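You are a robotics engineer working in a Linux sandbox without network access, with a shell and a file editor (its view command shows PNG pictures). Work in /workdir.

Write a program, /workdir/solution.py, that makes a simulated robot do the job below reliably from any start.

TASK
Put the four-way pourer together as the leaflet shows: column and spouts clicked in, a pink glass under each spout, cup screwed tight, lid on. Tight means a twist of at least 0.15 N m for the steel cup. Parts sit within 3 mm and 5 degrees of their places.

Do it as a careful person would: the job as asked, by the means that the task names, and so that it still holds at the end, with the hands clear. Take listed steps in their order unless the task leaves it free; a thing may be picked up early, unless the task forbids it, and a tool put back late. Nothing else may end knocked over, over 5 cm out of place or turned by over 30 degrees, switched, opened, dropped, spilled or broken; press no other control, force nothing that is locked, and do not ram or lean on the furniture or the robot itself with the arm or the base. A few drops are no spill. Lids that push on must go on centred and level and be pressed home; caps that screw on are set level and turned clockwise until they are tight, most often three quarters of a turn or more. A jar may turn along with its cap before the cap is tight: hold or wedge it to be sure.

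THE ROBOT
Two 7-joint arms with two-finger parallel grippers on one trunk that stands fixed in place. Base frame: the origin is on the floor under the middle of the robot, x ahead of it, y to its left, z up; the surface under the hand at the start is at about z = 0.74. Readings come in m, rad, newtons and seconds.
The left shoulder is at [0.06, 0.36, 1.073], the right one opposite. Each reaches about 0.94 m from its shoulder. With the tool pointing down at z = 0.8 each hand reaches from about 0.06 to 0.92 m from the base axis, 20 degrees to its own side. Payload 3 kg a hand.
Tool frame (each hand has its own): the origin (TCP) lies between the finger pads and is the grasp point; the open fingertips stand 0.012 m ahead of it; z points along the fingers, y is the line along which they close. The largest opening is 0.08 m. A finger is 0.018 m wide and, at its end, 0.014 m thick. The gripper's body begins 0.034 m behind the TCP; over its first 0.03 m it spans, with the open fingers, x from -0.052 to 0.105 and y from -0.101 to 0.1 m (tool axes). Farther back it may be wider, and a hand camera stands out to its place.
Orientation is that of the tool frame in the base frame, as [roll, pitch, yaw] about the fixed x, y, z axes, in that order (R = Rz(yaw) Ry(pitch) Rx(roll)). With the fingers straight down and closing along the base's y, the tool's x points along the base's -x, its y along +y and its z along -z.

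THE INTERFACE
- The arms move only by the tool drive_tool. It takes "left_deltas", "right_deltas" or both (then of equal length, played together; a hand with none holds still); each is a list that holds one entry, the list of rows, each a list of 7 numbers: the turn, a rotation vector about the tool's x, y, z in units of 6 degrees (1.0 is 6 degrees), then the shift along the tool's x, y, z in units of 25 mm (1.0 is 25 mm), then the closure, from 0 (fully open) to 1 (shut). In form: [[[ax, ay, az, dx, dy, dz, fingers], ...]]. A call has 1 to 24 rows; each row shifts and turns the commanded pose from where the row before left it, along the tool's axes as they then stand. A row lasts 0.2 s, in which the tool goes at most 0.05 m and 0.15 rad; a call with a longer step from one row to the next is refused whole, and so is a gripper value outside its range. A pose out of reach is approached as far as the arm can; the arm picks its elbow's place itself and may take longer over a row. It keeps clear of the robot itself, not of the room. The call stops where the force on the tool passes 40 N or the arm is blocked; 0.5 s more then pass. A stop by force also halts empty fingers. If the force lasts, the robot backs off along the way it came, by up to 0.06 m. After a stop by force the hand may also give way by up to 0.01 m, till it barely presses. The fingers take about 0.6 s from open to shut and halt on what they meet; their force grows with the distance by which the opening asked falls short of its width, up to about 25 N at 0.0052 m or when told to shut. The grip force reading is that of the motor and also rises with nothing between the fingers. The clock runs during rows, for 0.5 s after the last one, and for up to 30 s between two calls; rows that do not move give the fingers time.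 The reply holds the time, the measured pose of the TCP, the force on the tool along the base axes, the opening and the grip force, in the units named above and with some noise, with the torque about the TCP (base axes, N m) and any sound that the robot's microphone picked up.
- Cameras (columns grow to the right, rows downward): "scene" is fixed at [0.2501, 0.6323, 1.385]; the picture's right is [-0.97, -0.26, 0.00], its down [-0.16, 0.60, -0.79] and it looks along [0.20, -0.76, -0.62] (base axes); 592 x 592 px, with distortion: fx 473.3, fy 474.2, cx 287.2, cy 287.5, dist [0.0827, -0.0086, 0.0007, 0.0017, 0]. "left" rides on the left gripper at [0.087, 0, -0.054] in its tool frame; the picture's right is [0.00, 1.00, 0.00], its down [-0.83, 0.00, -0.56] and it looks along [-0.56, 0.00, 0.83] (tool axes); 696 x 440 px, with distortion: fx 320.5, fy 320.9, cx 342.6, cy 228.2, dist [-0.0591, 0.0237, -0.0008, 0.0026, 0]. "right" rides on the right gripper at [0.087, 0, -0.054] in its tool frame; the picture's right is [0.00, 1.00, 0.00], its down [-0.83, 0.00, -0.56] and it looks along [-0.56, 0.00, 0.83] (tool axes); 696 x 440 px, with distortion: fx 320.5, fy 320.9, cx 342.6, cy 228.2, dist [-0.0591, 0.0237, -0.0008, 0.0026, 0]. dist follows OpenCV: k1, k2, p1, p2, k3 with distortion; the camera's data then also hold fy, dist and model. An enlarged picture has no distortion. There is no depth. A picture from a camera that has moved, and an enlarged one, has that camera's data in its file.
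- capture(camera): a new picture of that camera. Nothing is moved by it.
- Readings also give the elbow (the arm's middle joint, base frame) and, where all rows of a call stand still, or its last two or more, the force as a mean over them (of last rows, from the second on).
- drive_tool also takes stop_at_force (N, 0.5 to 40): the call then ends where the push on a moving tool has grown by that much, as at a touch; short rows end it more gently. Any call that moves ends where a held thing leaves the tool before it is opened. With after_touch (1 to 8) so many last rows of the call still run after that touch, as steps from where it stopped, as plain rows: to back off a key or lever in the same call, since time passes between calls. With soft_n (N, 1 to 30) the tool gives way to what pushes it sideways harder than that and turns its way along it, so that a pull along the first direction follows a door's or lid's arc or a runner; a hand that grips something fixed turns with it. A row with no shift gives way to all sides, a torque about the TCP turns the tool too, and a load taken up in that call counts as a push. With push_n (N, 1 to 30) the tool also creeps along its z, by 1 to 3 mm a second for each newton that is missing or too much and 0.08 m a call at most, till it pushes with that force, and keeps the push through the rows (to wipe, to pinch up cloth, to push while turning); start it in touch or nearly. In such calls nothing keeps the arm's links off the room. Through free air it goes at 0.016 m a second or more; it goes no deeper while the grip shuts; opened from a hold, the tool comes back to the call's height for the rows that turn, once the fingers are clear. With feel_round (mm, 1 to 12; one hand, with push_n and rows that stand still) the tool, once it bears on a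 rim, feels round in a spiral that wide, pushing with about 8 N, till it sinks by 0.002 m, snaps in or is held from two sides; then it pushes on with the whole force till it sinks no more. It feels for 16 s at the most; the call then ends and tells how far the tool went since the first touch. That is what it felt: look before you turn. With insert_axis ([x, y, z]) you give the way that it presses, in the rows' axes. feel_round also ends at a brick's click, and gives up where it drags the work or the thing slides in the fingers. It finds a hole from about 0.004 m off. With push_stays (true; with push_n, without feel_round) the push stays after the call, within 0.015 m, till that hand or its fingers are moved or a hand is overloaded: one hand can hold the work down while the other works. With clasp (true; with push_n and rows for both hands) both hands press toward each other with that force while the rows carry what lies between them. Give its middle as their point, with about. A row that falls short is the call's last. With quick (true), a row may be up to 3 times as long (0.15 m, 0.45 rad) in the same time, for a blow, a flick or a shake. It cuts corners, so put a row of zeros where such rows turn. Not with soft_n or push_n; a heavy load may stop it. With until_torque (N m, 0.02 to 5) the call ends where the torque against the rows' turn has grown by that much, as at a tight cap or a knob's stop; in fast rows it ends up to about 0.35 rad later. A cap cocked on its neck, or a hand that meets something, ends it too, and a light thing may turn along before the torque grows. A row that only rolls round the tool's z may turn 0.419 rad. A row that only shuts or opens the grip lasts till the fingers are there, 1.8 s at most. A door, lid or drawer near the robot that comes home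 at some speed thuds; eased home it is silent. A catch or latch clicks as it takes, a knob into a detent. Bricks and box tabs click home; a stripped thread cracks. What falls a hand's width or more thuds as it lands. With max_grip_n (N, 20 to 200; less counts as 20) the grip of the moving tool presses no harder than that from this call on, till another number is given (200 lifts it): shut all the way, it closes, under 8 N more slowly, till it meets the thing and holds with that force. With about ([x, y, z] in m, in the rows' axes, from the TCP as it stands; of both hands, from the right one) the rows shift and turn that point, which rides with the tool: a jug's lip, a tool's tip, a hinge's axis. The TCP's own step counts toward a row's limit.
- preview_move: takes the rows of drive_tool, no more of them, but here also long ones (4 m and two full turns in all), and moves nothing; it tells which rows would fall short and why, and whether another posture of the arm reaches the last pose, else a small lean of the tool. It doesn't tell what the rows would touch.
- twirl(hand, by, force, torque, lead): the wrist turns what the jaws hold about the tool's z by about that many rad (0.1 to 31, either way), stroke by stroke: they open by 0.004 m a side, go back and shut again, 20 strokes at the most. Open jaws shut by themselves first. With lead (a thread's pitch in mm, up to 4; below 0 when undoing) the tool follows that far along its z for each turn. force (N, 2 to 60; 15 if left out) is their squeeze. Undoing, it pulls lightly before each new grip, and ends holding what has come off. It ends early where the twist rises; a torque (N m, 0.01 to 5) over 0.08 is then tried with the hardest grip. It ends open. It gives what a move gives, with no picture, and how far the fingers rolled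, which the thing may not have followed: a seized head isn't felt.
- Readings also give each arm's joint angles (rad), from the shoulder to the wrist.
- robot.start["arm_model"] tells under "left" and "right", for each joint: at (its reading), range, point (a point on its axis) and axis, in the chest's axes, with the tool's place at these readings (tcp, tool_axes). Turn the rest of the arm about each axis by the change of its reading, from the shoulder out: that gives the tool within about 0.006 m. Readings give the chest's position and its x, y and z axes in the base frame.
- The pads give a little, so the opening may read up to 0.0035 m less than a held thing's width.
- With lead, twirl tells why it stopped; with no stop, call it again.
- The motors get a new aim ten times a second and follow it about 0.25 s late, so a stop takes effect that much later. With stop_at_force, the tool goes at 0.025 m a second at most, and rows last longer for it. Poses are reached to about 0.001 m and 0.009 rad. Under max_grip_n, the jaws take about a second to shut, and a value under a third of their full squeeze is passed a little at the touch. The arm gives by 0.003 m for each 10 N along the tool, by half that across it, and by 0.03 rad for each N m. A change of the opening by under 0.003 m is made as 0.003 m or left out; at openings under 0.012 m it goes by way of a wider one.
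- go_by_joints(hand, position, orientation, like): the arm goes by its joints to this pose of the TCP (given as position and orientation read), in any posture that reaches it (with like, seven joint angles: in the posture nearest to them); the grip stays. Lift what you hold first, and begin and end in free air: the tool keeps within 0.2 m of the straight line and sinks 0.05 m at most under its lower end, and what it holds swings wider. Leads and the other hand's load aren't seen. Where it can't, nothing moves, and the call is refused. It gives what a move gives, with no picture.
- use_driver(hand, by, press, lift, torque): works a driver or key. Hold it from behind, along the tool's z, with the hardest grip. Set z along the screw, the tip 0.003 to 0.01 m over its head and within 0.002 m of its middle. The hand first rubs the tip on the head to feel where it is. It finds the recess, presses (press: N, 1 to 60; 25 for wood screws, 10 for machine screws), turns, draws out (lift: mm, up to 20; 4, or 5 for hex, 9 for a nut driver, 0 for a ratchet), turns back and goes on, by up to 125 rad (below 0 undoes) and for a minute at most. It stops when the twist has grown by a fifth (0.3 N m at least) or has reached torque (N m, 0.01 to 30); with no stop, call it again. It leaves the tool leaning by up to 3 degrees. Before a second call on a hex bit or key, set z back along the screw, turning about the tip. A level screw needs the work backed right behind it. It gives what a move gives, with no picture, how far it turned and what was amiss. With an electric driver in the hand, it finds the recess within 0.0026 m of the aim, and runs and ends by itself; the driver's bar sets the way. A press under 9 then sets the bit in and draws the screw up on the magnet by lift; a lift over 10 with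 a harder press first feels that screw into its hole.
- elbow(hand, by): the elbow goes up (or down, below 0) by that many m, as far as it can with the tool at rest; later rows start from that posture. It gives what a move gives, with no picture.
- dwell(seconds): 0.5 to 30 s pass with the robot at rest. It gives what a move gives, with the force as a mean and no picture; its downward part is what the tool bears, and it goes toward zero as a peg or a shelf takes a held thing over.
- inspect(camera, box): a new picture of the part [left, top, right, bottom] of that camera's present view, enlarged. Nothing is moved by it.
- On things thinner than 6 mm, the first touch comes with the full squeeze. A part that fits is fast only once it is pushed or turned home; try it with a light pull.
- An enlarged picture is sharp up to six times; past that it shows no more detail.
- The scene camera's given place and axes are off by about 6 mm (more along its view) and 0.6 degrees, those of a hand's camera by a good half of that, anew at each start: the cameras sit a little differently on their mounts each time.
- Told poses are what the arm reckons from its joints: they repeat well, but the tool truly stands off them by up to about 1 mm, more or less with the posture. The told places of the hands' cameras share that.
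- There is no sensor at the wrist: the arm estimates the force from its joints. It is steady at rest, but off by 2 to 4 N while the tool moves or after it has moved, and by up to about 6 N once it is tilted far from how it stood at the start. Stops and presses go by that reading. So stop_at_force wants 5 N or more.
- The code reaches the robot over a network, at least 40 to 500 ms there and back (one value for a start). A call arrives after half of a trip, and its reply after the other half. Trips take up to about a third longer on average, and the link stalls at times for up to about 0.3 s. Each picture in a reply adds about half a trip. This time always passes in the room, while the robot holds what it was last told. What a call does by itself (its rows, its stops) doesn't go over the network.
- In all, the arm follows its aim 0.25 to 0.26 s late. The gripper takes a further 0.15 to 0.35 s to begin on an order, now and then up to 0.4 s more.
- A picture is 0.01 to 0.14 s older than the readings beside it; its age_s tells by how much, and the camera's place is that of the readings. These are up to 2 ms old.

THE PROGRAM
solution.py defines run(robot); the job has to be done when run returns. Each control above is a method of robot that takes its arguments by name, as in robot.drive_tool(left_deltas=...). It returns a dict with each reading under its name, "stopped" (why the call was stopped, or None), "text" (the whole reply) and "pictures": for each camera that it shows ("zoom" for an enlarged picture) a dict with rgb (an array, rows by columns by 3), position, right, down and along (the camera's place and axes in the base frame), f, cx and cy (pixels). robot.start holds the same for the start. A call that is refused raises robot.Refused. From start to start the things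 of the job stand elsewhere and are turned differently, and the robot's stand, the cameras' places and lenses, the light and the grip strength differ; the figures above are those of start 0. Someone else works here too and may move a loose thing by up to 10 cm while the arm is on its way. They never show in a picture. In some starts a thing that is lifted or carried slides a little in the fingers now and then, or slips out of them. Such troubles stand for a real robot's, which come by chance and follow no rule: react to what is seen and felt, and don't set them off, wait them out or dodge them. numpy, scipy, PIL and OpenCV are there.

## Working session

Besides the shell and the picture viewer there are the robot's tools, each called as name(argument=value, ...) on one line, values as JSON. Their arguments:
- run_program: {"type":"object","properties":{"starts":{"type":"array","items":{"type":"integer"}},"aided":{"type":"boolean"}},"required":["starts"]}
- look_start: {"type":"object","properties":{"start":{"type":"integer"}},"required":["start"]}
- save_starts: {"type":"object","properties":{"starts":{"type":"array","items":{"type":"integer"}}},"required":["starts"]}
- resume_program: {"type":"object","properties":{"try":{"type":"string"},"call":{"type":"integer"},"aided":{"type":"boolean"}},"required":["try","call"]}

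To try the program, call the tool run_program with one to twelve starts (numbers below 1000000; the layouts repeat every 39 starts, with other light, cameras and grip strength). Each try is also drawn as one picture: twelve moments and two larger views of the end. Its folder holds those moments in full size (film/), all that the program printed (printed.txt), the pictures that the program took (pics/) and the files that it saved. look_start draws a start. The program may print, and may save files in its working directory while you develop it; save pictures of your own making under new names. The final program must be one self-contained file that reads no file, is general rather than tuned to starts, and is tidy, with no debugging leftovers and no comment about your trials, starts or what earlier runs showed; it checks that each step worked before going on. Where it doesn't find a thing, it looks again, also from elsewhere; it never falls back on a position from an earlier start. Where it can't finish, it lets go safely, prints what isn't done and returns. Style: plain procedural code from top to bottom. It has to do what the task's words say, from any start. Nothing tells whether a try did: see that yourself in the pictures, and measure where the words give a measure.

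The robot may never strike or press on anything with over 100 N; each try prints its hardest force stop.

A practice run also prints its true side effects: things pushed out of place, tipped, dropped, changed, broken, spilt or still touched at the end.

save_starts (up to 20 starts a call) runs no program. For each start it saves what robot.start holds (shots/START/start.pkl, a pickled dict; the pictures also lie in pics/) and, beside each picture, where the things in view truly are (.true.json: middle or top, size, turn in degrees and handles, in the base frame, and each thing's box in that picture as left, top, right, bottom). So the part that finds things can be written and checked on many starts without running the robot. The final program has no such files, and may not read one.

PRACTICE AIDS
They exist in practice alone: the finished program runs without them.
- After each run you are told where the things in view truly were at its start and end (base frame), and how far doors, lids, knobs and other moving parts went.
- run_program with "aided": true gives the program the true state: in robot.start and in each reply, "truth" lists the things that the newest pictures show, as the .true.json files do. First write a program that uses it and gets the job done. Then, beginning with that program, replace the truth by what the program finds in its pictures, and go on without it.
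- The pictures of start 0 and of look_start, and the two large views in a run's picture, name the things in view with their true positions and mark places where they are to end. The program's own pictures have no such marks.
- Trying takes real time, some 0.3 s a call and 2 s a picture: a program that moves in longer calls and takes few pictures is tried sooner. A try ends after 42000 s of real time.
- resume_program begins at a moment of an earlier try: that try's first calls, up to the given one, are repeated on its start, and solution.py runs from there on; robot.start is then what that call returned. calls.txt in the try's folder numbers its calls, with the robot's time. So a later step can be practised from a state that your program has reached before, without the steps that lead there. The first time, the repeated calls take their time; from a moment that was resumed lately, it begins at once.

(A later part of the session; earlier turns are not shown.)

```bash
cd /workdir/dev; cat src/40_edges* src/45_look*
```

```text
# ---------------------------------------------------------------- fitting shapes to pictures

def make_view(picture, camera, screens=()):
    """A picture with its camera's pose, its edge tensor and the things that stand before the lens."""
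    tone = cv2.GaussianBlur(np.sqrt(np.asarray(picture["rgb"], np.float32) + 4), (0, 0), 0.9)
    grey = tone.mean(axis=2, keepdims=True)
    tone = grey + 2 * cv2.GaussianBlur(tone - grey, (0, 0), 1.0)
    across = cv2.Scharr(tone, cv2.CV_32F, 1, 0, scale=1 / 32)
    down = cv2.Scharr(tone, cv2.CV_32F, 0, 1, scale=1 / 32)
    tensor = np.dstack([(across * across + down * down).mean(axis=2),
                        (across * across - down * down).mean(axis=2),
                        (2 * across * down).mean(axis=2)])
    return {"rgb": np.asarray(picture["rgb"]), "tensor": tensor, "camera": camera, "screens": list(screens),
            "faint": 6 * float(np.median(tensor[..., 0])) + 0.03 ** 2,
            "focal": np.array([picture["f"], picture.get("fy", picture["f"])]),
            "centre": np.array([picture["cx"], picture["cy"]]) - PIXEL_MIDDLE,
            "lens": np.array(picture.get("dist", np.zeros(5)), float)}


def project(view, points):
    """Pixels and depths of base-frame points, and whether they fall in the picture."""
    local = apply(inv(view["camera"]), points)
    depth = np.maximum(local[..., 2], 1e-3)
    x, y = local[..., 0] / depth, local[..., 1] / depth
    k1, k2, p1, p2, k3 = view["lens"]
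    r2 = np.minimum(x * x + y * y, 3.0)
    gain = 1 + r2 * (k1 + r2 * (k2 + r2 * k3))
    bent = np.stack([x * gain + 2 * p1 * x * y + p2 * (r2 + 2 * x * x),
                     y * gain + 2 * p2 * x * y + p1 * (r2 + 2 * y * y)], axis=-1)
    pixels = bent * view["focal"] + view["centre"]
    size = np.array(view["rgb"].shape[1::-1])
    shown = (pixels > 2).all(axis=-1) & (pixels < size - 3).all(axis=-1) & (r2 < 3.0) & (depth > 0.01)
    return pixels, depth, shown


def sample(image, pixels):
    """The image at a two-dimensional array of pixels."""
    return cv2.remap(image, pixels.astype(np.float32), None, cv2.INTER_LINEAR)


def hidden_by(form, pose, points, eye, grow):
    """Which points the solids, grown by so much, hide from the eye."""
    back = inv(pose)
    start = apply(back, points)
    ray = apply(back, eye) - start + 1e-12
    hidden = np.zeros(len(points), bool)
    if norm(np.cross(form["middle"] - start, unit(ray)), axis=1).min(initial=9) > form["radius"] + grow:
        return hidden
    for solid in form["solids"]:
        cuts = np.array([solid["low"] - grow - start, solid["high"] + grow - start]) / ray
        enter = np.maximum(cuts.min(axis=0).max(axis=1), 0)
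        leave = np.minimum(cuts.max(axis=0).min(axis=1), 1)
        hit = enter < leave
        if "radii" in solid and hit.any():
            slope = np.diff(solid["radii"])[0] / (solid["high"][2] - solid["low"][2])
            radius = solid["radii"][0] + grow + slope * (start[:, 2] - solid["low"][2])
            a = (ray[:, :2] ** 2).sum(axis=1) - (slope * ray[:, 2]) ** 2
            b = (ray[:, :2] * start[:, :2]).sum(axis=1) - radius * slope * ray[:, 2]
            c = (start[:, :2] ** 2).sum(axis=1) - radius ** 2
            at = np.array([enter, leave, np.clip(-b / (a + 1e-15), enter, leave)])
            hit &= (a * at * at + 2 * b * at + c).min(axis=0) < 0
        hidden |= hit
    return hidden


def outline(form, eye):
    """The wires' samples together with the flanks of the round solids, as seen from the eye."""
    points, ways = [form["points"]], [form["ways"]]
    for solid in form["solids"]:
        if "radii" not in solid:
            continue
        bottom, top = solid["low"][2], solid["high"][2]
        at_eye = solid["radii"][0] + np.diff(solid["radii"])[0] * (eye[2] - bottom) / (top - bottom)
        if abs(at_eye) >= norm(eye[:2]):
            continue
        count = max(1, int((top - bottom) / form["spacing"]))
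        for side in (-1, 1):
            angle = np.arctan2(eye[1], eye[0]) + side * np.arccos(at_eye / norm(eye[:2]))
            ends = np.c_[np.outer(solid["radii"], [np.cos(angle), np.sin(angle)]), [bottom, top]]
            points.append(ends[0] + np.outer((np.arange(count) + 0.5) / count, ends[1] - ends[0]))
            ways.append(np.tile(unit(ends[1] - ends[0]), (count, 1)))
    return np.vstack(points), np.vstack(ways)


def edge_profiles(form, pose, view, reach, screens):
    """The picture's edge strength across each visible edge sample, out to reach (m) on both sides."""
    eye = view["camera"][:3, 3]
    points, ways = outline(form, apply(inv(pose), eye))
    points, ways = apply(pose, points), ways @ pose[:3, :3].T
    keep = project(view, points)[2] & (norm(np.cross(ways, unit(points - eye)), axis=1) > 0.3)
    points, ways = points[keep], ways[keep]
    keep = np.ones(len(points), bool) if form["clear"] else ~hidden_by(form, pose, points, eye, -0.2 * MM)
    for other, place in list(screens) + view["screens"]:
        if not other["clear"]:
            keep &= ~hidden_by(other, place, points + 4 * MM * unit(eye - points), eye, 0.8 * MM)
    points, ways = points[keep], ways[keep]
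    if len(points) < 6:
        return None
    pixels, depth, _ = project(view, points)
    along = unit(project(view, points + 1e-4 * ways)[0] - pixels)
    normal = along[:, ::-1] * [-1, 1]
    pull = np.stack([((project(view, points + 1e-4 * axis)[0] - pixels) * normal).sum(axis=1) / 1e-4
                     for axis in np.eye(3)], axis=1)
    scale = view["focal"][0] / np.median(depth)
    half = int(np.ceil(reach * scale)) + 2
    offsets = np.arange(-half, half + 0.1, 0.5)
    track = pixels[:, None] + offsets[:, None] * normal[:, None]
    stride = np.clip(0.3 * form["spacing"] * scale, 0.7, 2.0)
    tensor = np.mean([sample(view["tensor"], track + k * stride * along[:, None]) for k in (-1, 0, 1)], axis=0)
    double = np.c_[normal[:, 0] ** 2 - normal[:, 1] ** 2, 2 * normal[:, 0] * normal[:, 1]]
    aligned = (tensor[..., 1:] * double[:, None]).sum(axis=2)
    strength = gaussian_filter1d(np.sqrt(np.maximum(tensor[..., 0] + aligned, 0) / 2), 1.0, axis=1)
    credit = np.maximum(aligned, 0) / (tensor[..., 0] + view["faint"])
    before, here, after = strength[:, :-2], strength[:, 1:-1], strength[:, 2:]
    is_peak = (here > before) & (here >= after)
    between = np.where(is_peak, 0.25 * (before - after) / np.minimum(before - 2 * here + after, -1e-9), 0)
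    return {"slopes": np.c_[np.cross(points - pose[:3, 3], pull), pull], "scale": scale, "half": half,
            "peak_at": offsets[1:-1] + between, "credit": credit[:, 1:-1] * is_peak,
            "strength": here * is_peak, "pixels": pixels, "normal": normal}


def best_jump(profiles, freedom, reach):
    """The step, within reach and the freedom given, that lays most samples on edges."""
    slopes = np.vstack([p["slopes"] / p["scale"] for p in profiles]) @ freedom
    span = np.minimum(2.5, 0.8 * reach / (np.abs(slopes).max(axis=0) + 1e-9))
    trials = np.random.default_rng(0).uniform(-1, 1, (900, len(span))) * span
    trials[:300] *= np.linspace(0, 1, 300)[:, None]
    total = np.zeros(len(trials))
    for p in profiles:
        width = max(1.0, 0.12 * reach * p["scale"])
        smooth = gaussian_filter1d(maximum_filter1d(p["credit"], 2 * int(1.5 * width) + 1, axis=1), 1.5 * width, axis=1)
        smooth = np.pad(smooth, ((0, 0), (1, 1)))
        index = np.clip(np.rint(2 * (trials @ (p["slopes"] @ freedom).T + p["half"])), 0, 4 * p["half"])
        total += smooth[np.arange(len(smooth)), index.astype(int)].sum(axis=1)
    return freedom @ trials[np.argmax(total / len(slopes) - 0.004 * (trials ** 2).sum(axis=1))]


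def matches(profile, step, tolerance):
    """For each sample after the step: how far off its likeliest edge is (pixels), and its weight."""
    miss = profile["peak_at"] - (profile["slopes"] @ step)[:, None]
    weight = profile["credit"] * np.exp(-0.5 * (miss / max(0.8, tolerance * profile["scale"])) ** 2)
    rows, best = np.arange(len(miss)), (weight * np.sqrt(profile["strength"])).argmax(axis=1)
    return miss[rows, best], weight[rows, best]


def fit(form, guess, views, freedom, reach, screens=(), tolerance=0.2 * MM):
    """Lay a shape on the edges in the views. The columns of freedom are the likely steps from the guess.

    Returns the pose and the share of its visible edges that the pictures bear out.
    """
    pose, share = guess, 0.0
    undo = np.linalg.pinv(freedom)
    while True:
        last = reach <= 4 * tolerance
        profiles = [edge_profiles(form, pose, view, reach, screens) for view in views]
        profiles = [p for p in profiles if p]
        if not profiles:
            return pose, 0.0
        step = np.zeros(6) if reach < 1.5 * MM or last else best_jump(profiles, freedom, reach)
        so_far = undo @ step_between(guess, pose)
        slack = max(tolerance, 0.15 * reach)
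        for _ in range(5):
            stiffness, drive, weights = np.eye(len(so_far)), -so_far - undo @ step, []
            for p in profiles:
                miss, weight = matches(p, step, slack)
                weights.append(weight)
                slopes = p["slopes"] @ freedom
                weighed = slopes.T * weight / (3 * max(0.8, slack * p["scale"]) ** 2)
                stiffness += weighed @ slopes
                drive += weighed @ miss
            step = step + freedom @ np.linalg.solve(stiffness, drive)
            share = float(np.concatenate(weights).sum() / max(sum(map(len, weights)), 40))
        pose = nudged(pose, step)
        if last:
            return pose, share
        reach *= 0.45


def leeway(turns, shifts, pose=np.eye(4), lever=np.zeros(3)):
    """Likely steps for fit(): turns (degrees) and shifts (mm) along the axes of a pose.

    The lever runs from the pivot of the turns to the shape's origin.
    """
    sizes = np.r_[np.radians(turns), MM * np.array(shifts)]
    steps = np.kron(np.eye(2), pose[:3, :3])
    steps[3:, :3] = np.cross(pose[:3, :3].T, lever).T
    return (steps * sizes)[:, sizes > 0]


# ---------------------------------------------------------------- looking

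def look(job, hand, focus=None):
    """A picture from a hand's camera: the whole view, or enlarged to hold the focus points."""
    tool = tool_pose(job, hand)
    camera = tool @ job["mount"][hand]
    if focus is None:
        picture = job["robot"].capture(camera=hand)["pictures"][hand]
    else:
        whole = dict(job["optics"][hand], camera=camera)
        size = np.array(whole["rgb"].shape[1::-1])
        pixels = np.clip(project(whole, focus)[0], 0, size)
        extent = size * np.clip((np.ptp(pixels, axis=0) / size).max(), 0.25, 0.8)
        corner = np.clip((pixels.min(axis=0) + pixels.max(axis=0) - extent) / 2, 0, size - extent)
        window = [int(value) for value in np.r_[corner, corner + extent]]
        picture = job["robot"].inspect(camera=hand, box=window)["pictures"]["zoom"]
    held = screens_of(thing for thing in job["things"] if thing["hand"] == hand)
    fingers = finger_shape(job["reading"][hand + "_width"]), tool
    return dict(make_view(picture, camera, [fingers] + held), hand=hand, tool=tool)


def remounted(job, views):
    """The views, with their cameras where these are now known to sit."""
    return [dict(view, camera=view["tool"] @ job["mount"][view["hand"]]) for view in views]


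def around(points, margin):
    """The points, each spread out by a margin: a focus for look()."""
    return (np.atleast_2d(points)[:, None] + margin * np.r_[np.eye(3), -np.eye(3)]).reshape(-1, 3)


def form_of(thing):
    """A thing's shape with the edges that it shows: a held or fallen one shows its bottom too."""
    return (SIDE_SHAPES if thing["hand"] or tilt_of(thing["pose"]) > 20 else SHAPES)[thing["kind"]]


def points_of(thing):
    return apply(thing["pose"], outline(SHAPES[thing["kind"]], np.ones(3))[0])


def middle_of(thing):
    return apply(thing["pose"], SHAPES[thing["kind"]]["middle"])


def core_of(thing):
    """The middle of a thing's bulkiest solid."""
    solid = SHAPES[thing["kind"]]["solids"][BULK.get(thing["kind"], 0)]
    return apply(thing["pose"], (solid["low"] + solid["high"]) / 2)


def of_kind(things, kind):
    return [thing for thing in things if thing["kind"] == kind]


def the(job, kind):
    return of_kind(job["things"], kind)[0]


def screens_of(things):
    return [(SHAPES[thing["kind"]], thing["pose"]) for thing in things if thing["kind"] != "table"]


def viewing_pose(job, hand, point, distance, yaw, slant):
    """The tool pose whose camera looks at a point, so many degrees off straight down."""
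    camera = shift(*point) @ turn("z", yaw) @ turn("y", -slant) @ DOWN @ turn("z", 90) @ shift(z=-distance)
    return camera @ inv(job["mount"][hand])


def out_of_sight(job, hand, tools, points, things):
    """For each tool pose, whether one of the things stands between its camera and the point."""
    eyes = (tools @ job["mount"][hand])[:, :3, 3]
    beads = (points + [0, 0, 6 * MM] + unit(eyes - points) * np.geomspace(0.008, 0.16, 16)[:, None, None]).swapaxes(0, 1)
    opaque = [thing for thing in things if not SHAPES[thing["kind"]]["clear"]]
    return gaps(np.dstack([beads, np.zeros(beads.shape[:2])]), opaque).min(axis=0) < 2 * MM


def go_and_look(job, point, distance, focus=None):
    """A list with a view of a point from above, by the hand that gets there best; empty if none does."""
    things, slants, choices = obstacles(job), np.repeat([0, 12, 24, 36], 12), []
    for hand in HANDS:
        tools = np.array([viewing_pose(job, hand, point, distance, 30 * i, slant) for i, slant in enumerate(slants)])
        costs = rate_poses(job, hand, tools, FULL_OPENING, things, 30 * MM) + slants / 30 \
            + 2 * out_of_sight(job, hand, tools, point, things) + 2 * bool(held_by(job, hand)) \
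            + abs(point[1] - CROSSING[hand][1, 3]) + 0.3 * (apart(job["aim"][hand], WAITING[hand]) < 5 * MM)
        choices.append((costs.min(), hand, tools[costs.argmin()]))
    cost, hand, tool = min(choices)
    if np.isinf(cost):
        return []
    call_up(job, hand)
    travel(job, hand, tool)
    return [look(job, hand, focus)]


def refit(job, thing, views, narrow, wide):
    """Fit a thing close to where it is thought to be, unless it fits clearly better farther off."""
    form, screens = form_of(thing), screens_of(obstacles(job, thing))
    near = fit(form, thing["pose"], views, narrow, 5 * MM, screens)
    far = max((fit(form, thing["pose"], views, wide, reach * MM, screens) for reach in (14, 32)), key=lambda found: found[1])
    log("    refit", thing["kind"], near[1], st(thing["pose"], far[0]), far[1]) if differ(near[0], far[0]) or far[1] > near[1] + 0.04 else 0
    return far if far[1] > near[1] + 0.1 else near


def move_pourer(job, change):
    for thing in job["things"]:
        if "foot" in (thing["kind"], thing["home"]):
            thing["pose"] = change @ thing["pose"]


def sight(job, base, views):
    """The pose of what a part is to go on, from close views."""
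    if base["kind"] == "rack":
        pose, share = fit(SHAPES["rack"], base["pose"], views, leeway((0, 0, 0), (0.5, 0.5, 0.5)), 3 * MM,
                          screens_of(obstacles(job, base)))
        log("  seen", base["kind"], st(base["pose"], pose), share)
        return pose if share > SEEN else base["pose"]
    spin = 1.5 if base["kind"] in ("foot", "cross") else 0
    pose, share = refit(job, base, views, leeway((0, 0, spin), (2, 2, 1)), leeway((0, 0, 3 * spin), (8, 8, 1)))
    log("  seen", base["kind"], st(base["pose"], pose), share, told(job, base, pose))
    if share < GLIMPSED:
        job["foot_known"] = False
        raise RuntimeError("the %s isn't where it was" % base["kind"])
    move_pourer(job, pose @ inv(base["pose"]))
    return pose


def look_round(job, hand, thing):
    """Five views of a thing by one hand, from sides as unlike as can be."""
    call_up(job, hand)
    tools = np.array([viewing_pose(job, hand, middle_of(thing), 0.28, yaw, slant)
                      for yaw in range(0, 360, 15) for slant in (5, 25, 40)])
    costs = rate_poses(job, hand, tools, FULL_OPENING, obstacles(job), 30 * MM)
    tools = tools[costs < max(1.0, np.sort(costs)[15])]
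    if len(tools) < 5:
        raise RuntimeError("the %s hand can't get round the %s" % (hand, thing["kind"]))
    chosen, views = [0], []
    while len(chosen) < 5:
        chosen.append(norm(tools[:, None, :3, :3] - tools[chosen, :3, :3], axis=(2, 3)).min(axis=1).argmax())
    for tool in tools[chosen][np.argsort(solve_arm(job, hand, tools[chosen])[0][:, 6])]:
        travel(job, hand, tool)
        views.append(look(job, hand, around(points_of(thing), 20 * MM)))
    return views


def mount_misfit(steps, guess, sightings):
    """How badly (mm) a camera's place on its mount and a thing's pose agree with the sightings."""
    mount, pose = CAMERA_MOUNT @ nudged(np.eye(4), steps[:6]), nudged(guess, steps[6:])
    errors = [step_between(pose, tool @ mount @ seen) * [0.15, 0.15, 0.2, 1, 1, 1] for tool, seen in sightings]
    return np.ravel(errors + [0.06 * steps[:6]]) / MM


def calibrate(job, hand, thing, views):
    """Find how a hand's camera sits on its mount, from the way one thing looks from several sides."""
    guess, steps = thing["pose"], np.zeros(12)
    for reach in (32, 24, 12):
        fits = [fit(SHAPES[thing["kind"]], nudged(guess, steps[6:]), [view], leeway((1, 1, 1.5), (reach / 3, reach / 3, 5)),
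                    reach * MM, screens_of(obstacles(job, thing))) for view in remounted(job, views)]
        enough = max(SEEN, 0.72 * max(share for _, share in fits))
        sightings = [(view["tool"], inv(view["camera"]) @ pose)
                     for view, (pose, share) in zip(remounted(job, views), fits) if share > enough]
        result = least_squares(mount_misfit, steps, loss="soft_l1", f_scale=0.5, args=(guess, sightings))
        steps = result.x
        job["mount"][hand] = CAMERA_MOUNT @ nudged(np.eye(4), steps[:6])
        log("mount", hand, np.array([f[1] for f in fits]), np.degrees(steps[:3]), steps[3:6] / MM, result.fun.std(), np.abs(result.fun).max())
    if len(sightings) < 4 or np.abs(result.fun).max() > 2.5:
        job["mount"][hand] = CAMERA_MOUNT
        raise RuntimeError("the views of the %s disagree" % thing["kind"])
    thing["pose"] = levelled(nudged(guess, steps[6:]))


def levelled(pose):
    return shift(*pose[:3, 3]) @ turn("z", heading_of(pose[:3, 0]))
```

```bash
cd /workdir/dev; cat src/50_find* src/60_plan*
```

```text
# ---------------------------------------------------------------- searching the pictures

ROSY = np.array([0.99, -1.42, 0.39])
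STEELY = np.array([-2, -2, 4])
PINK = 0.022


def resting(kind, tilt):
    """How a thing lies at a tilt on a level top, with its middle over the origin."""
    pose = turn("y", tilt)
    if kind in FURNITURE:
        return pose
    lowest = min(apply(pose, hull_of(solid))[:, 2].min() for solid in SHAPES[kind]["solids"])
    return shift(-apply(pose, SHAPES[kind]["middle"])[0], 0, -lowest) @ pose


def pixels_of(view, points):
    return np.rint(np.clip(project(view, points)[0], -9000, 9000)).astype(np.int32)


def covered(view, screens, grow):
    """The pixels that the screens, grown by so much, take up in a view."""
    mask = np.zeros(view["rgb"].shape[:2], np.uint8)
    for form, pose in screens:
        for solid in form["solids"]:
            cv2.fillConvexPoly(mask, cv2.convexHull(pixels_of(view, apply(pose, hull_of(solid, grow)))), 1)
    return mask > 0


def bare_top(view, things):
    """The pixels in which a view shows the table's top, if that is known, and none of the things."""
    mask = np.ones(view["rgb"].shape[:2], np.uint8)
    for table in of_kind(things, "table"):
        mask = cv2.fillPoly(0 * mask, [pixels_of(view, apply(table["pose"], 0.99 * SHAPES["table"]["points"]))], 1)
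    return (mask > 0) & ~covered(view, view["screens"] + screens_of(things), 2.5 * MM)


def tints(view, bare):
    """A view's colours as logarithms, less those of the bare top."""
    light = np.log(cv2.GaussianBlur(view["rgb"].astype(np.float32), (0, 0), 2) + 8)
    return light - (np.median(light[bare], axis=0) if bare.any() else 0)


def pinkness(views, glasses, things):
    """For each glass, how much pinker it looks than the table round it."""
    sums, weights = np.zeros((2, len(glasses)))
    for view in views:
        top = bare_top(view, [thing for thing in things if not SHAPES[thing["kind"]]["clear"]])
        bare = bare_top(view, things + glasses)
        pink = tints(view, bare) @ ROSY
        for i, glass in enumerate(glasses):
            inside = top & covered(view, screens_of([glass]), -3 * MM)
            outside = bare & covered(view, screens_of([glass]), 35 * MM)
            if min(inside.sum(), outside.sum()) > 100:
                sums[i] += inside.sum() * (np.median(pink[inside]) - 0.3 * np.median(pink[outside]))
                weights[i] += inside.sum()
    return sums / np.maximum(weights, 1)


def make_chart(views, low, high, cell, things, pink=False):
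    """A grid over a level top, and what each view shows beside the known things.

    That is edges, and spots that are pink, or else dark or steely.
    """
    layers = []
    for view in views:
        bare = bare_top(view, things)
        tint = tints(view, bare)
        dark = cv2.morphologyEx(tint.max(axis=2), cv2.MORPH_BLACKHAT, np.ones((31, 31)))
        spots = np.clip(tint @ ROSY / (2 * PINK) - 0.25 if pink else dark / 0.7 + tint @ STEELY, 0, 1)
        normals = view["tensor"][..., 1:] / (view["tensor"][..., :1] + 2 * view["faint"])
        layers.append((np.dstack([normals, spots, bare]) * bare[..., None]).astype(np.float32))
    size = 4 * np.ceil((np.array(high[:2]) - low[:2]) / cell / 4).astype(int)
    return {"views": views, "layers": layers, "corner": np.array(low), "size": size, "cell": cell, "plans": {}}


def plan_at(chart, height):
    """The chart's layers, laid on a level plane and averaged. Edge normals come as doubled angles."""
    if height not in chart["plans"]:
        rows, columns = chart["size"]
        x, y = (np.mgrid[:rows:4, :columns:4] + 1.5) * chart["cell"]
        points = np.dstack([x, y, np.full_like(x, height)]) + chart["corner"]
        total = np.zeros((4, rows, columns), np.float32)
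        for view, layers in zip(chart["views"], chart["layers"]):
            pixels = project(view, points)[0]
            ahead = unit(project(view, points + [MM, 0, 0])[0] - pixels)
            fine = cv2.resize(np.dstack([pixels, ahead]).astype(np.float32), (columns, rows))
            seen = sample(layers, fine[..., :2])
            normals = (seen[..., 0] - 1j * seen[..., 1]) * (fine[..., 2] + 1j * fine[..., 3]) ** 2
            total += [normals.real, normals.imag, seen[..., 2], seen[..., 3]]
        chart["plans"][height] = [cv2.GaussianBlur(part / (total[3] + 0.3), (0, 0), 0.6) for part in total[:3]]
    return chart["plans"][height]


def likely_poses(chart, kind, rest, headings, count):
    """The poses, turned and shifted from a rest pose, at which a shape agrees best with the chart."""
    form, eye, cell = form_of(new_thing(kind, rest)), np.array([0, 0, 3.0]), chart["cell"]
    points, ways = outline(form, apply(inv(rest), eye))
    points, ways = apply(rest, points), ways @ rest[:3, :3].T
    keep = np.flatnonzero((np.abs(ways[:, 2]) < 0.9) & ~hidden_by(form, rest, points, eye, -0.2 * MM))
    keep = keep[::len(keep) // 90 + 1]
    normals = -(unit(ways[keep, :2]) @ [1, 1j]) ** 2 / len(keep)
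    marks = [(point, normal, 0) for point, normal in zip(points[keep], normals)]
    if kind in BULK or kind == "glass" and tilt_of(rest) > 20:
        bulk = apply(rest, hull_of(form["solids"][BULK.get(kind, 0)]))
        marks += [(point, 0, 0.3 / len(bulk)) for point in (bulk + bulk.mean(axis=0)) / 2]
    margin, (rows, columns) = int(norm(points, axis=1).max() / cell) + 2, chart["size"]
    scores = np.zeros((len(headings), rows, columns), np.float32)
    for point, normal, spot in marks:
        plan = [np.pad(part, margin) for part in plan_at(chart, round(point[2] / cell / 3) * 3 * cell)]
        for score, spin in zip(scores, np.exp(1j * np.radians(headings))):
            at = np.round(spin * complex(*point[:2]) / cell) + margin * (1 + 1j)
            for part, weight in zip(plan, ((normal * spin ** 2).real, (normal * spin ** 2).imag, spot)):
                if weight:
                    cv2.scaleAdd(part[int(at.real):, int(at.imag):][:rows, :columns], weight, score, score)
    peaks = np.argwhere((scores == maximum_filter(scores, (3, 7, 7), mode="wrap")) & (scores > 0.1))
    peaks = peaks[np.argsort(-scores[tuple(peaks.T)])[:count]]
    return [(shift(*chart["corner"] + cell * np.array([i, j, 0])) @ turn("z", headings[h]) @ rest, scores[h, i, j])
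            for h, i, j in peaks]




# ---------------------------------------------------------------- choosing places and grips

# For each part: what it sits on, where (mm), how far above that it first meets it (mm), and how far the grip may lean.
SEATS = {"column": ("foot", [(0, 0, 22.3)], 20, 12),
         "glass": ("foot", [(x, y, 14) for x, y in OUTLETS], 8, 45),
         "cross": ("column", [(0, 0, 88)], 23, 12),
         "cup": ("cross", [(0, 0, 12)], 11, 3),
         "spout": ("cross", [(x, y, -7) for x, y in OUTLETS], 19, 25),
         "lid": ("cup", [(0, 0, 62)], 8, 12)}
RACKED = {"column": [(30, 0, 6)], "spout": [(x, y, 7) for x, y in RACK_HOLES]}
LYING_TILT = {"column": 90, "glass": 86, "cup": 73, "spout": 91}
SPREAD = 12 * MM
CARRY_COST = 3


def next_kind(job):
    """The kind of part that the leaflet asks for next."""
    built = [thing["kind"] for thing in job["things"] if thing["home"] == "foot"]
    return next((kind for kind, count in WANTED.items() if built.count(kind) < count), None)


def places_on(job, kind, mover, base_kind, spots, entry, lean, home):
    """The places for a kind of part on a base, but for those that another part than the mover has."""
    base = the(job, base_kind)
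    poses = [base["pose"] @ shift(*MM * np.array(spot)) for spot in spots]
    return [{"pose": pose, "base": base, "entry": entry * MM, "lean": lean, "home": home} for pose in poses
            if all(norm((other["pose"] - pose)[:, 3]) > 15 * MM for other in of_kind(obstacles(job, mover), kind))]


def seats_for(job, kind, mover=None):
    return places_on(job, kind, mover, *SEATS[kind], "foot") if kind == next_kind(job) else []


def rack_places(job, kind, mover=None):
    return places_on(job, kind, mover, "rack", RACKED.get(kind, []), 19, 180, "rack")


def table_places(job, thing, tilt):
    """Places to rest a thing at a tilt, on the emptiest spots of the table that the arms reach well."""
    table, kind = the(job, "table"), thing["kind"]
    spots = apply(table["pose"], np.mgrid[-0.29:0.1:0.02, -0.39:0.4:0.02, :1].reshape(3, -1).T)
    others = np.vstack([points_of(other)[::4] for other in obstacles(job, table, thing)])
    room = np.minimum(norm(spots[:, None, :2] - others[:, :2], axis=2).min(axis=1), 0.16)
    merit = np.where(room > SHAPES[kind]["radius"] + 15 * MM, room - 0.1 * norm(spots[:, :2] - [0.5, 0], axis=1), -1)
    headings = range(0, 360, 30) if tilt else [0] if kind in ROUND else [0, 30, 60]
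    places = []
    while merit.max() > -1 and len(places) < 6 * len(headings):
        spot = spots[merit.argmax()]
        merit[norm(spots - spot, axis=1) < 0.11] = -1
        places += [{"pose": shift(*spot) @ turn("z", heading) @ resting(kind, tilt), "base": table,
                    "entry": 6 * MM, "lean": 180, "home": None} for heading in headings]
    return places


def grip_spots(kind, lean):
    """Where to hold a part with the tool leaning so far from its top: x, z and the width there (mm), and a cost."""
    slant, aside = abs(lean), 7.5 * np.sign(lean) * (20 < abs(lean) < 160)
    if slant > 105:
        return {"glass": [(0, 35 - slant / 8, 40, 0)],
                "cup": [(0, 6, 36, 0)],
                "spout": [(aside, 19.5, 18, 0)],
                "lid": [(0.6 * aside, 7, 58, 0)]}[kind]
    return {"column": [(aside, 80, 24, 0)],
            "glass": [(0, 54 - slant / 8, 44.5, 0)],
            "cross": [(x, 15.5 + slant / 20, 26, cost) for x, cost in ((28, 0), (-28, 0.5), (44, 2)) if slant <= 30],
            "cup": [(0, np.interp(slant, [0, 45, 60, 105], [43, 55, 56, 47]), 56, 0)],
            "spout": [(aside, 35.5 if slant <= 60 else 28, 18, 0)],
            "lid": [(0, 25.5 + slant / 20, 15.5, 0)] if slant <= 45 else []}[kind]


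def grips_for(thing):
    """The ways to hold a part: the tool's pose in the part's frame, the width between the fingers, and a cost."""
    slants = [0, 10, 20, 30, 45, 60, 75, 90, 105] + ([120, 135, 160, 180] if tilt_of(thing["pose"]) > 120 else [])
    return [{"tool": shift(x * MM, 0, z * MM) @ turn("y", lean) @ DOWN, "width": width * MM, "rough": False,
             "cost": cost + abs(lean) / 40}
            for lean in np.unique(np.outer([-1, 1], slants)) for x, z, width, cost in grip_spots(thing["kind"], lean)]


def rough_grips(thing):
    """Grips from above that close any way round, to fetch a part that lies in a tight spot."""
    grips, points, core = [], points_of(thing), core_of(thing)
    height = 0.75 * (points[:, 2].max() - core[2])
    for heading in heading_of(thing["pose"][:, 2]) + np.arange(0, 360, 5 if thing["kind"] == "spout" else 90):
        for aside, lean in ((0, 0), (-2.5, 0), (2.5, 0), (-5, 0), (5, 0), (0, -20), (0, 20), (0, -35), (0, 35)):
            tool = shift(*core) @ turn("z", heading) @ turn("y", lean) @ shift(aside * MM, 0, height) @ DOWN
            local = apply(inv(tool), points)
            span = local[np.abs(local[:, 0]) < 13 * MM, 1]
            if len(span) and 10 * MM < np.ptp(span) < FULL_OPENING - 8 * MM:
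                grips.append({"tool": inv(thing["pose"]) @ tool @ shift(y=(span.min() + span.max()) / 2),
                              "width": 4 * MM * round(np.ptp(span) / MM / 4), "rough": True,
                              "cost": 8 + abs(aside) / 2 + abs(lean) / 10})
    return grips


def alike(kind, pose):
    """The poses in which a part looks just the same and has its y level."""
    if not is_lying(pose):
        return np.array([pose @ turn("z", angle) for angle in np.arange(0, 360, 22.5 if kind in ROUND else 90)])
    angle = heading_of(pose[2, :2])
    angle = angle if kind in ROUND else 90 * round(angle / 90)
    return np.array([pose @ turn("z", angle), pose @ turn("z", angle + 180)])


def rate_holds(job, hand, thing, places, grips):
    """For each place and grip: the least cost of holding the thing there, and its pose for that."""
    things, form = obstacles(job, thing), SHAPES[thing["kind"]]
    options = [alike(thing["kind"], place["pose"]) for place in places]
    holds = [(i, j, pose) for i, place in enumerate(places) for j, grip in enumerate(grips)
             if 180 - tilt_of(grip["tool"]) <= place["lean"] and not (grip["rough"] and place["home"])
             for pose in options[i] if pose[2] @ grip["tool"][:, 2] < -0.4]
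    costs, poses = np.full((len(places), len(grips)), np.inf), np.zeros((len(places), len(grips), 4, 4))
    for width in {grips[j]["width"] for _, j, _ in holds}:
        some = [hold for hold in holds if grips[hold[1]]["width"] == width]
        tools = np.array([pose @ grips[j]["tool"] for _, j, pose in some])
        middles = np.array([apply(pose, form["middle"]) for _, _, pose in some])
        rated = rate_poses(job, hand, tools, width + SPREAD, things, 0.5 * MM, HOVER) \
            + 3 * out_of_sight(job, hand, shift(z=HOVER / 2) @ tools, middles, things)
        for (i, j, pose), cost in zip(some, rated):
            if cost < costs[i, j]:
                costs[i, j], poses[i, j] = cost, pose
    return costs, poses


def plan_carry(job, thing, grips, goals, stops=()):
    """The first carry of the cheapest way to one of the goals, with new grips at the stops; None if there is none."""
    if not goals:
        return None
    places = [dict(thing, lean=180)] + list(goals) + list(stops)
    if thing["hand"]:
        grips = grips + [{"tool": inv(thing["in_hand"]), "width": thing["width"], "rough": False, "cost": 0}]
    ways, costs, poses = [], [], []
    for hand in HANDS:
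        taking, taken = rate_holds(job, hand, thing, places[:1], grips)
        if thing["hand"]:
            taking[0] = [0 if hand == thing["hand"] and grip is grips[-1] else np.inf for grip in grips]
        useful = np.flatnonzero(np.isfinite(taking[0]) | bool(stops))
        putting, put = rate_holds(job, hand, thing, places[1:], [grips[j] for j in useful])
        ways += [(hand, grips[j]) for j in useful]
        costs.append(np.r_[taking[:, useful], putting] + [(grips[j]["cost"] + CARRY_COST) / 2 for j in useful])
        poses.append(np.r_[taken[:, useful], put])
    costs, poses = np.hstack(costs), np.hstack(poses)
    carries = (costs[:, None] + costs[None]).min(axis=2, initial=np.inf)
    to_go = np.full(len(places), np.inf)
    to_go[1:1 + len(goals)] = 0
    for _ in range(3):
        to_go[1:] = np.minimum(to_go, (carries + to_go).min(axis=1))[1:]
    best = (carries[0] + to_go).argmin()
    if np.isinf(carries[0, best] + to_go[best]):
        return None
    way = (costs[0] + costs[best]).argmin()
    return {"cost": carries[0, best] + to_go[best], "thing": thing, "hand": ways[way][0], "grip": ways[way][1],
            "from": poses[0, way], "to": dict(places[best], pose=poses[best, way])}


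def best_grips(job, thing, grips):
    """Of the grips, the few by which either hand takes a thing most easily."""
    best = []
    for hand in HANDS:
        costs = rate_holds(job, hand, thing, [dict(thing, lean=180)], grips)[0][0] + [grip["cost"] for grip in grips]
        best += [grips[j] for j in np.argsort(costs)[:3] if np.isfinite(costs[j])]
    return best


def plan_move(job, thing):
    """The next carry that gets a part to its seat, if that is due, or else stands it ready."""
    kind, grips = thing["kind"], grips_for(thing)
    if kind == "lid" and tilt_of(thing["pose"]) > 40:
        return plan_carry(job, thing, grips, table_places(job, thing, 80))  # From its edge it falls the right way up.
    ready = rack_places(job, kind, thing) or table_places(job, thing, 0)
    goals = seats_for(job, kind, thing) or ready
    plan = plan_carry(job, thing, grips, goals)
    if plan and plan["cost"] < (16 if kind == "spout" else 10):
        return plan
    if is_lying(thing["pose"]) and not thing["hand"]:
        grips += best_grips(job, thing, rough_grips(thing))
    lying = table_places(job, thing, LYING_TILT[kind]) if kind in LYING_TILT else []
    return plan_carry(job, thing, grips, goals, lying if goals is ready else lying + ready)


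def plan_aside(job, thing):
    """A carry that takes a part to the rack or, resting as it did, to a roomy spot elsewhere."""
    pose = thing["origin"] if thing["hand"] else thing["pose"]
    places = rack_places(job, thing["kind"], thing) if thing["hand"] else []
    if tilt_of(pose) > 20 or thing["kind"] not in RACKED:
        places += [place for place in table_places(job, thing, round(tilt_of(pose))) if apart(place["pose"], pose) > 0.1]
    return plan_carry(job, thing, grips_for(thing), places)


def choose_carry(job):
    """What to carry next.

    Lying parts are stood up early, while the pourer is low enough to reach them. A held part that has balked twice
    is put down to be gripped anew. If no part that is due can be carried, one that is in the way is cleared off.
    """
    due = next_kind(job)
    loose = [thing for thing in job["things"] if thing["kind"] in WANTED and thing["home"] != "foot"]
    held = [thing for thing in loose if thing["hand"]]
    lying = [thing for thing in loose if tilt_of(thing["pose"]) > 20 and due != "column"]
    for thing in held or sorted(lying, key=lambda t: apart(t["pose"], the(job, "foot")["pose"])) + of_kind(loose, due):
        plan = held and thing["balks"] > 1 and plan_aside(job, thing) or plan_move(job, thing)
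        if not plan and (held or tilt_of(thing["pose"]) > 20):
            plan = plan_aside(job, thing)
        if plan:
            return plan
    for thing in [thing for thing in loose if not held and not thing["home"]]:
        without = dict(job, things=obstacles(job, thing))
        if any(plan_move(without, other) for other in of_kind(loose, due) if other is not thing):
            plan = plan_aside(job, thing)
            if plan:
                return plan
    raise RuntimeError("there is no way to carry the %s" % (held[0]["kind"] if held else due))
```

```bash
cd /workdir/dev; cat src/70_handle* devhead.py devtail.py
```

```text
# ---------------------------------------------------------------- handling the parts

PUSHES = {"column": (14, 22, 30, 30, 34), "spout": (14, 22, 30, 30, 34), "lid": (22, 30)}
HARDEST_PUSH = 30
GIVE = 0.3 * MM
TIGHT = 0.3
PITCH = 1.25
HALF_THREAD = 12


def balk(thing, why, patience=0):
    """Count a step that has to be planned anew. More of them than the patience bears are a trouble."""
    thing["balks"] += 1
    if thing["balks"] > patience:
        raise RuntimeError("the %s %s" % (thing["kind"], why))


def pick_up(job, plan):
    thing, hand, grip = plan["thing"], plan["hand"], plan["grip"]
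    thing.update(pose=plan["from"], home=None)
    log("PICK", thing["kind"], hand, plan["cost"], "lean", round(180 - tilt_of(grip["tool"])), "tilt", round(180 - tilt_of(thing["pose"] @ grip["tool"])), grip["width"], core_of(thing), "to", plan["to"]["base"]["kind"])
    call_up(job, hand)
    set_fingers(job, hand, FULL_OPENING)
    travel(job, hand, shift(z=HOVER) @ thing["pose"] @ grip["tool"])
    if not examine(job, thing, hand):
        lose(job, thing, "isn't where it was")
    if differ(thing["pose"], plan["from"]):
        return balk(thing, "looks different from each side", 2)
    set_fingers(job, hand, grip["width"] + SPREAD)
    align(job, hand, shift(z=HOVER / 2) @ thing["pose"] @ grip["tool"])
    if drive(job, hand, thing["pose"] @ grip["tool"], touch=12) and differ(job["aim"][hand], thing["pose"] @ grip["tool"]):
        lose(job, thing, "has something in the hand's way")
    if abs(set_fingers(job, hand, 0) + MM - grip["width"]) > (grip["width"] - 6 * MM if grip["rough"] else 4 * MM):
        log("width", job["reading"][hand + "_width"])
        lose(job, thing, "wasn't between the fingers")
    in_hand = inv(tool_pose(job, hand)) @ thing["pose"]
    centred = shift(y=inv(grip["tool"])[1, 3] - in_hand[1, 3]) @ in_hand
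    thing.update(hand=hand, in_hand=centred, width=grip["width"], origin=thing["pose"], balks=0)
    drive(job, hand, shift(z=50 * MM) @ job["aim"][hand], stride=12 * MM)
    log("  lifted", job["reading"][hand + "_width"], job["reading"][hand + "_gripper_force"])


def has_slid(job, thing, views):
    """Correct where a thing sits in the fingers, and tell whether that has changed much."""
    tool, before = tool_pose(job, thing["hand"]), thing["in_hand"]
    views = [dict(view, screens=view["screens"][:1]) for view in views]
    eye = job["mount"][thing["hand"]][:3, 3] - apply(before, SHAPES[thing["kind"]]["middle"])
    facing, lever = tool @ turn("y", -np.degrees(np.arctan2(eye[2], eye[0]))), tool[:3, :3] @ before[:3, 3]
    pose, share = refit(job, thing, views, leeway((0.3, 1, 0), (0, 0.3, 1), facing, lever),
                        leeway((0.3, 3, 0), (2, 0.3, 10), turn("z", heading_of(tool[:, 1]) - 90), lever))
    log("  inhand", st(before, inv(tool) @ pose), share, told(job, thing, pose))
    if share > GLIMPSED:
        thing.update(pose=pose, in_hand=inv(tool) @ pose)
    return differ(before, thing["in_hand"])


def press(job, hand, force, **options):
    """Push straight down for a while, then ease off. Force beyond the robot's own pushes comes from the arm's give."""
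    down = -tool_pose(job, hand)[2, :3]
    play(job, hand, np.zeros((14, 6)), push_n=min(force, HARDEST_PUSH), insert_axis=down.tolist(), **options)
    if force > HARDEST_PUSH and not job["snapped"]:
        log("    before", job["reading"][hand + "_wrist_force"])
        play(job, hand, [np.r_[0, 0, 0, down * (force - HARDEST_PUSH) * GIVE / ROW_SHIFT]])
    log("    force", job["reading"][hand + "_wrist_force"])
    align(job, hand, tool_pose(job, hand))


def screw_tight(job, cup):
    """Turn the held cup down its thread till it is tight. If it jams early, undo it again and return False."""
    hand, rolled = cup["hand"], 0.0
    for _ in range(5):
        reply = take_reading(job, hand, job["robot"].twirl(hand=hand, by=20, force=15, torque=TIGHT, lead=PITCH))
        rolled += reply["fingers rolled"]
        if "torque asked for" in (reply["stopped"] or ""):
            if rolled < HALF_THREAD:
                take_reading(job, hand, job["robot"].twirl(hand=hand, by=-rolled - 1, force=15, lead=-PITCH))
            return rolled >= HALF_THREAD
    job["troubles"] = MOST_TROUBLES
    lose(job, cup, "doesn't get tight")


def seat(job, thing, goal, place):
    """Lower a held part into its place, feeling for it if need be, fasten it, and tell whether that worked."""
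    hand, kind = thing["hand"], thing["kind"]
    deep = goal[2, 3] + (8 if kind == "cup" else 4.5) * MM
    job["snapped"] = False
    drive(job, hand, shift(z=-10 * MM) @ goal @ inv(thing["in_hand"]), stride=2 * MM, touch=7)
    log("  down", st(goal, thing["pose"]), job["reading"][hand + "_wrist_force"])
    if not place["home"]:
        return True
    if thing["pose"][2, 3] > deep - 2.5 * MM * (place["home"] == "rack") and not job["snapped"]:
        press(job, hand, 8, feel_round=4)
        log("  felt", st(goal, thing["pose"]), job["reading"][hand + "_wrist_force"])
    if thing["pose"][2, 3] > deep + 2 * MM * (kind == "lid") and not job["snapped"]:
        return False
    if place["home"] != "foot" or kind not in FASTENED:
        return True
    if kind == "cup":
        return screw_tight(job, thing)
    for force in PUSHES[kind]:
        if not job["snapped"]:
            press(job, hand, force, soft_n=2)
    log("  pressed", st(goal, thing["pose"]), job["snapped"])
    return job["snapped"] or kind == "lid" and thing["pose"][2, 3] < goal[2, 3] + 2 * MM


def put_down(job, thing, place):
    hand, base, spot = thing["hand"], place["base"], inv(place["base"]["pose"]) @ place["pose"]
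    log(" PUT", thing["kind"], base["kind"], "tilt", round(180 - tilt_of(place["pose"] @ inv(thing["in_hand"]))), place["pose"][:3, 3])
    aside = shift(y=45 * MM * (base["kind"] == "column"))
    call_up(job, hand)
    travel(job, hand, shift(z=place["entry"] + 18 * MM) @ place["pose"] @ inv(thing["in_hand"]) @ aside)
    focus = np.r_[around(points_of(thing), 5 * MM), around(place["pose"][:3, 3], 25 * MM)]
    views = [look(job, hand), look(job, hand, focus)]
    if has_slid(job, thing, views):
        return balk(thing, "keeps sliding in the fingers", 3)
    goal = sight(job, base, views) @ spot if place["home"] else place["pose"]
    align(job, hand, shift(z=place["entry"] + 4 * MM) @ goal @ inv(thing["in_hand"]))
    if not seat(job, thing, goal, place):
        balk(thing, "doesn't go into its place")
    thing.update(hand=None, pose=goal, home=place["home"], balks=0)
    set_fingers(job, hand, thing["width"] + SPREAD)
    drive(job, hand, shift(z=HOVER) @ job["aim"][hand], stride=20 * MM)
    if place["home"] == "foot" and thing["kind"] in CLICKS + ("cup",):
        return
    if not examine(job, thing, hand, GLIMPSED) or place["home"] and apart(thing["pose"], goal) > 5 * MM:
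        lose(job, thing, "didn't stay where it was put")
    if place["home"] and thing["kind"] != "cross":
        thing["pose"] = base["pose"] @ spot


# ---------------------------------------------------------------- the job

MOST_TROUBLES = 10
MOST_CARRIES = 80


def back_off(job):
    """After a trouble: empty fingers open, and both hands rise clear."""
    for hand in HANDS:
        if not held_by(job, hand):
            set_fingers(job, hand, job["reading"][hand + "_width"] + SPREAD)
        if tool_pose(job, hand)[2, 3] < TABLE_TOP + 0.24:
            drive(job, hand, shift(z=HOVER) @ tool_pose(job, hand), touch=15)


def retire(job):
    """Put back what is still held, and draw both hands away."""
    for _ in range(3):
        try:
            back_off(job)
            for thing in [thing for thing in job["things"] if thing["hand"]]:
                place = {"pose": thing["origin"], "base": the(job, "table"), "entry": 20 * MM, "home": None}
                put_down(job, thing, place)
            if not any(thing["hand"] for thing in job["things"]):
                for hand in sorted(HANDS, key=lambda hand: -apart(job["aim"][hand], WAITING[hand])):
                    travel(job, hand, WAITING[hand])
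                return
        except (RuntimeError, job["robot"].Refused) as trouble:
            print("Trouble:", trouble)


def run(robot):
    job = {"robot": robot, "reading": robot.start, "things": [], "troubles": 0, "surveyed": False, "snapped": False, "foot_known": True,
           "ill_tried": {hand: [] for hand in HANDS}, "bound_for": ("left", WAITING["left"]),
           "closure": dict.fromkeys(HANDS, 0.0), "mount": dict.fromkeys(HANDS, CAMERA_MOUNT),
           "optics": {hand: make_view(robot.start["pictures"][hand], None) for hand in HANDS}}
    job["aim"] = {hand: tool_pose(job, hand) for hand in HANDS}
    job["pedestals"] = pedestal_balls(job)
    job["waiting"] = {hand: solve_arm(job, hand, WAITING[hand][None])[0] for hand in HANDS}
    for _ in range(MOST_CARRIES):
        if not next_kind(job) or job["troubles"] > MOST_TROUBLES:
            break
        log(checkpoint(job))
        try:
            if job.pop("upset", False):
                back_off(job)
            if not job["surveyed"]:
                survey(job)
            if not job["foot_known"]:
                find_foot(job)
            if any(missing(job, kind) for kind in WANTED):
                take_stock(job)
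            plan = choose_carry(job)
            if not plan["thing"]["hand"]:
                pick_up(job, plan)
            if plan["thing"]["hand"]:
                put_down(job, plan["thing"], plan["to"])
        except (RuntimeError, robot.Refused) as trouble:
            print("Trouble:", trouble)
            log("TROUBLE", trouble)
            job["ill_tried"][job["bound_for"][0]].append(job["bound_for"][1])
            job.update(troubles=job["troubles"] + 1, upset=True)
    retire(job)
    print("The pourer is complete." if not next_kind(job) else "Not done: the %s and all after it." % next_kind(job))
import sys,time,pickle
np.set_printoptions(precision=2,suppress=True,linewidth=220)
_LOG={}
def log(*a):
    if 'f' not in _LOG: _LOG['f']=open('log.txt','w',buffering=1)
    r=_LOG.get('robot')
    print('[%d %.0f]'%((r.n,r.t) if r else (0,0)),*[round(float(x),3) if isinstance(x,(float,np.floating)) else x for x in a],file=_LOG['f'])
def st(a,b):
    s=step_between(a,b); return np.r_[np.degrees(s[:3]),s[3:]*1000]
_KNOWN=('time','left_','right_','chest','left joints','right joints','taken')
class Rec:
    def __init__(s,robot):
        s._r=robot; s.start=robot.start; s.Refused=robot.Refused; s.n=0; s.t=0; s.truth=None; _LOG['robot']=s
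        s.f=open('rec.pkl','wb'); s._put('start',{},robot.start)
    def _put(s,name,kw,r):
        r=dict(r); r['pictures']={k:{a:b for a,b in v.items() if a!='rgb'} for k,v in r.get('pictures',{}).items()}
        pickle.dump((name,kw,r),s.f); s.f.flush(); s.t=r.get('time',s.t); s.truth=r.get('truth',s.truth)
        x=[l for l in r['text'].split('\n') if l and not l.startswith(_KNOWN) and 'so far' not in l]
        if x and name!='inspect': log('   >',name,' | '.join(x))
    def __getattr__(s,name):
        def f(**kw):
            s.n+=1
            r=getattr(s._r,name)(**kw); s._put(name,kw,r); return r
        return f
def true_things(s):
    sys.path.insert(0,'/workdir/dev'); from lay import truth
    T=truth(s%39); out=[]
    add=lambda k,p,**kw: out.append(dict(kind=k,pose=p,hand=None,lost=False,seat=None,**kw))
    c=[t for t in T if t['name']=='square column'][0]['centre']
    add('table',shift(c[0]+.19,c[1]-.27,.74)); add('rack',shift(c[0]-.03,c[1],.74))
    L=[t for t in T if t['name']=='pourer leaflet'] or [dict(centre=[c[0]+.393,c[1]-.09],yaw=-90)]
    add('leaflet',shift(*L[0]['centre'][:2],.743)@turn('z',L[0]['yaw']+90)@shift(-.0965)@turn('y',-62))
    for t in T:
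        k={'pourer foot':'foot','red cross piece':'cross','pink shot glass':'glass','red lid':'lid','square column':'column','spout':'spout','steel cup':'cup'}.get(t['name'])
        if k: add(k,shift(*t['centre'])@turn('z',t['yaw'])@turn('y',t['tilt'])@shift(z=-t['size'][2]/2))
    return out
def one(job,k): return [t for t in job['things'] if t['kind']==k][0]
NAMES={'foot':'pourer foot','cross':'red cross piece','glass':'pink shot glass','lid':'red lid','column':'square column','spout':'spout','cup':'steel cup'}
def told(job,thing,pose):
    m=apply(pose,SHAPES[thing['kind']]['middle']); c=[t for t in job['robot'].truth or [] if t['name']==NAMES.get(thing['kind'])]
    if not c: return ''
    t=min(c,key=lambda t:norm(t['centre']-m)); return 'ERR %s tilt %d/%d'%(np.round((m-t['centre'])*1000,1),round(tilt_of(pose)),t['tilt'])
def checkpoint(job):
    r=job['robot']
    if RESUME and not _LOG.get('resumed'):
        _LOG['resumed']=1; f=open('/workdir/runs/%s/jobs.pkl'%RESUME[0],'rb')
        while True:
            n,j=pickle.load(f)
            if n==RESUME[1]: break
        for k in ('arm_model',): r.start.setdefault(k,j['start'][k])
        j.pop('start'); job.update(j); job['reading']=r.start
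        for t in job['things']: t.setdefault('balks',0)
        on_resume(job)
        for v in job['optics'].values(): v['rgb']=np.zeros((440,696,3))
    if 'j' not in _LOG: _LOG['j']=open('jobs.pkl','wb')
    j={k:v for k,v in job.items() if k not in('robot','optics')}; j['start']={'arm_model':r.start['arm_model'],'chest axes':r.start['chest axes'],'chest position':r.start['chest position']}
    j['optics']={h:{k:x for k,x in v.items() if k not in('rgb','tensor')} for h,v in job['optics'].items()}
    pickle.dump((r.n,j),_LOG['j']); _LOG['j'].flush(); return '--- cpu %.0f'%time.process_time()
RESUME=None
def on_resume(job): pass
_run=run
def run(robot):
    if RESUME: robot.start['pictures']=pickle.load(open('/workdir/shots/0/start.pkl','rb'))['pictures']; robot.start.setdefault('arm_model',pickle.load(open('/workdir/runs/%s/jobs.pkl'%RESUME[0],'rb'))[1]['start']['arm_model'])
    _run(Rec(robot))
```

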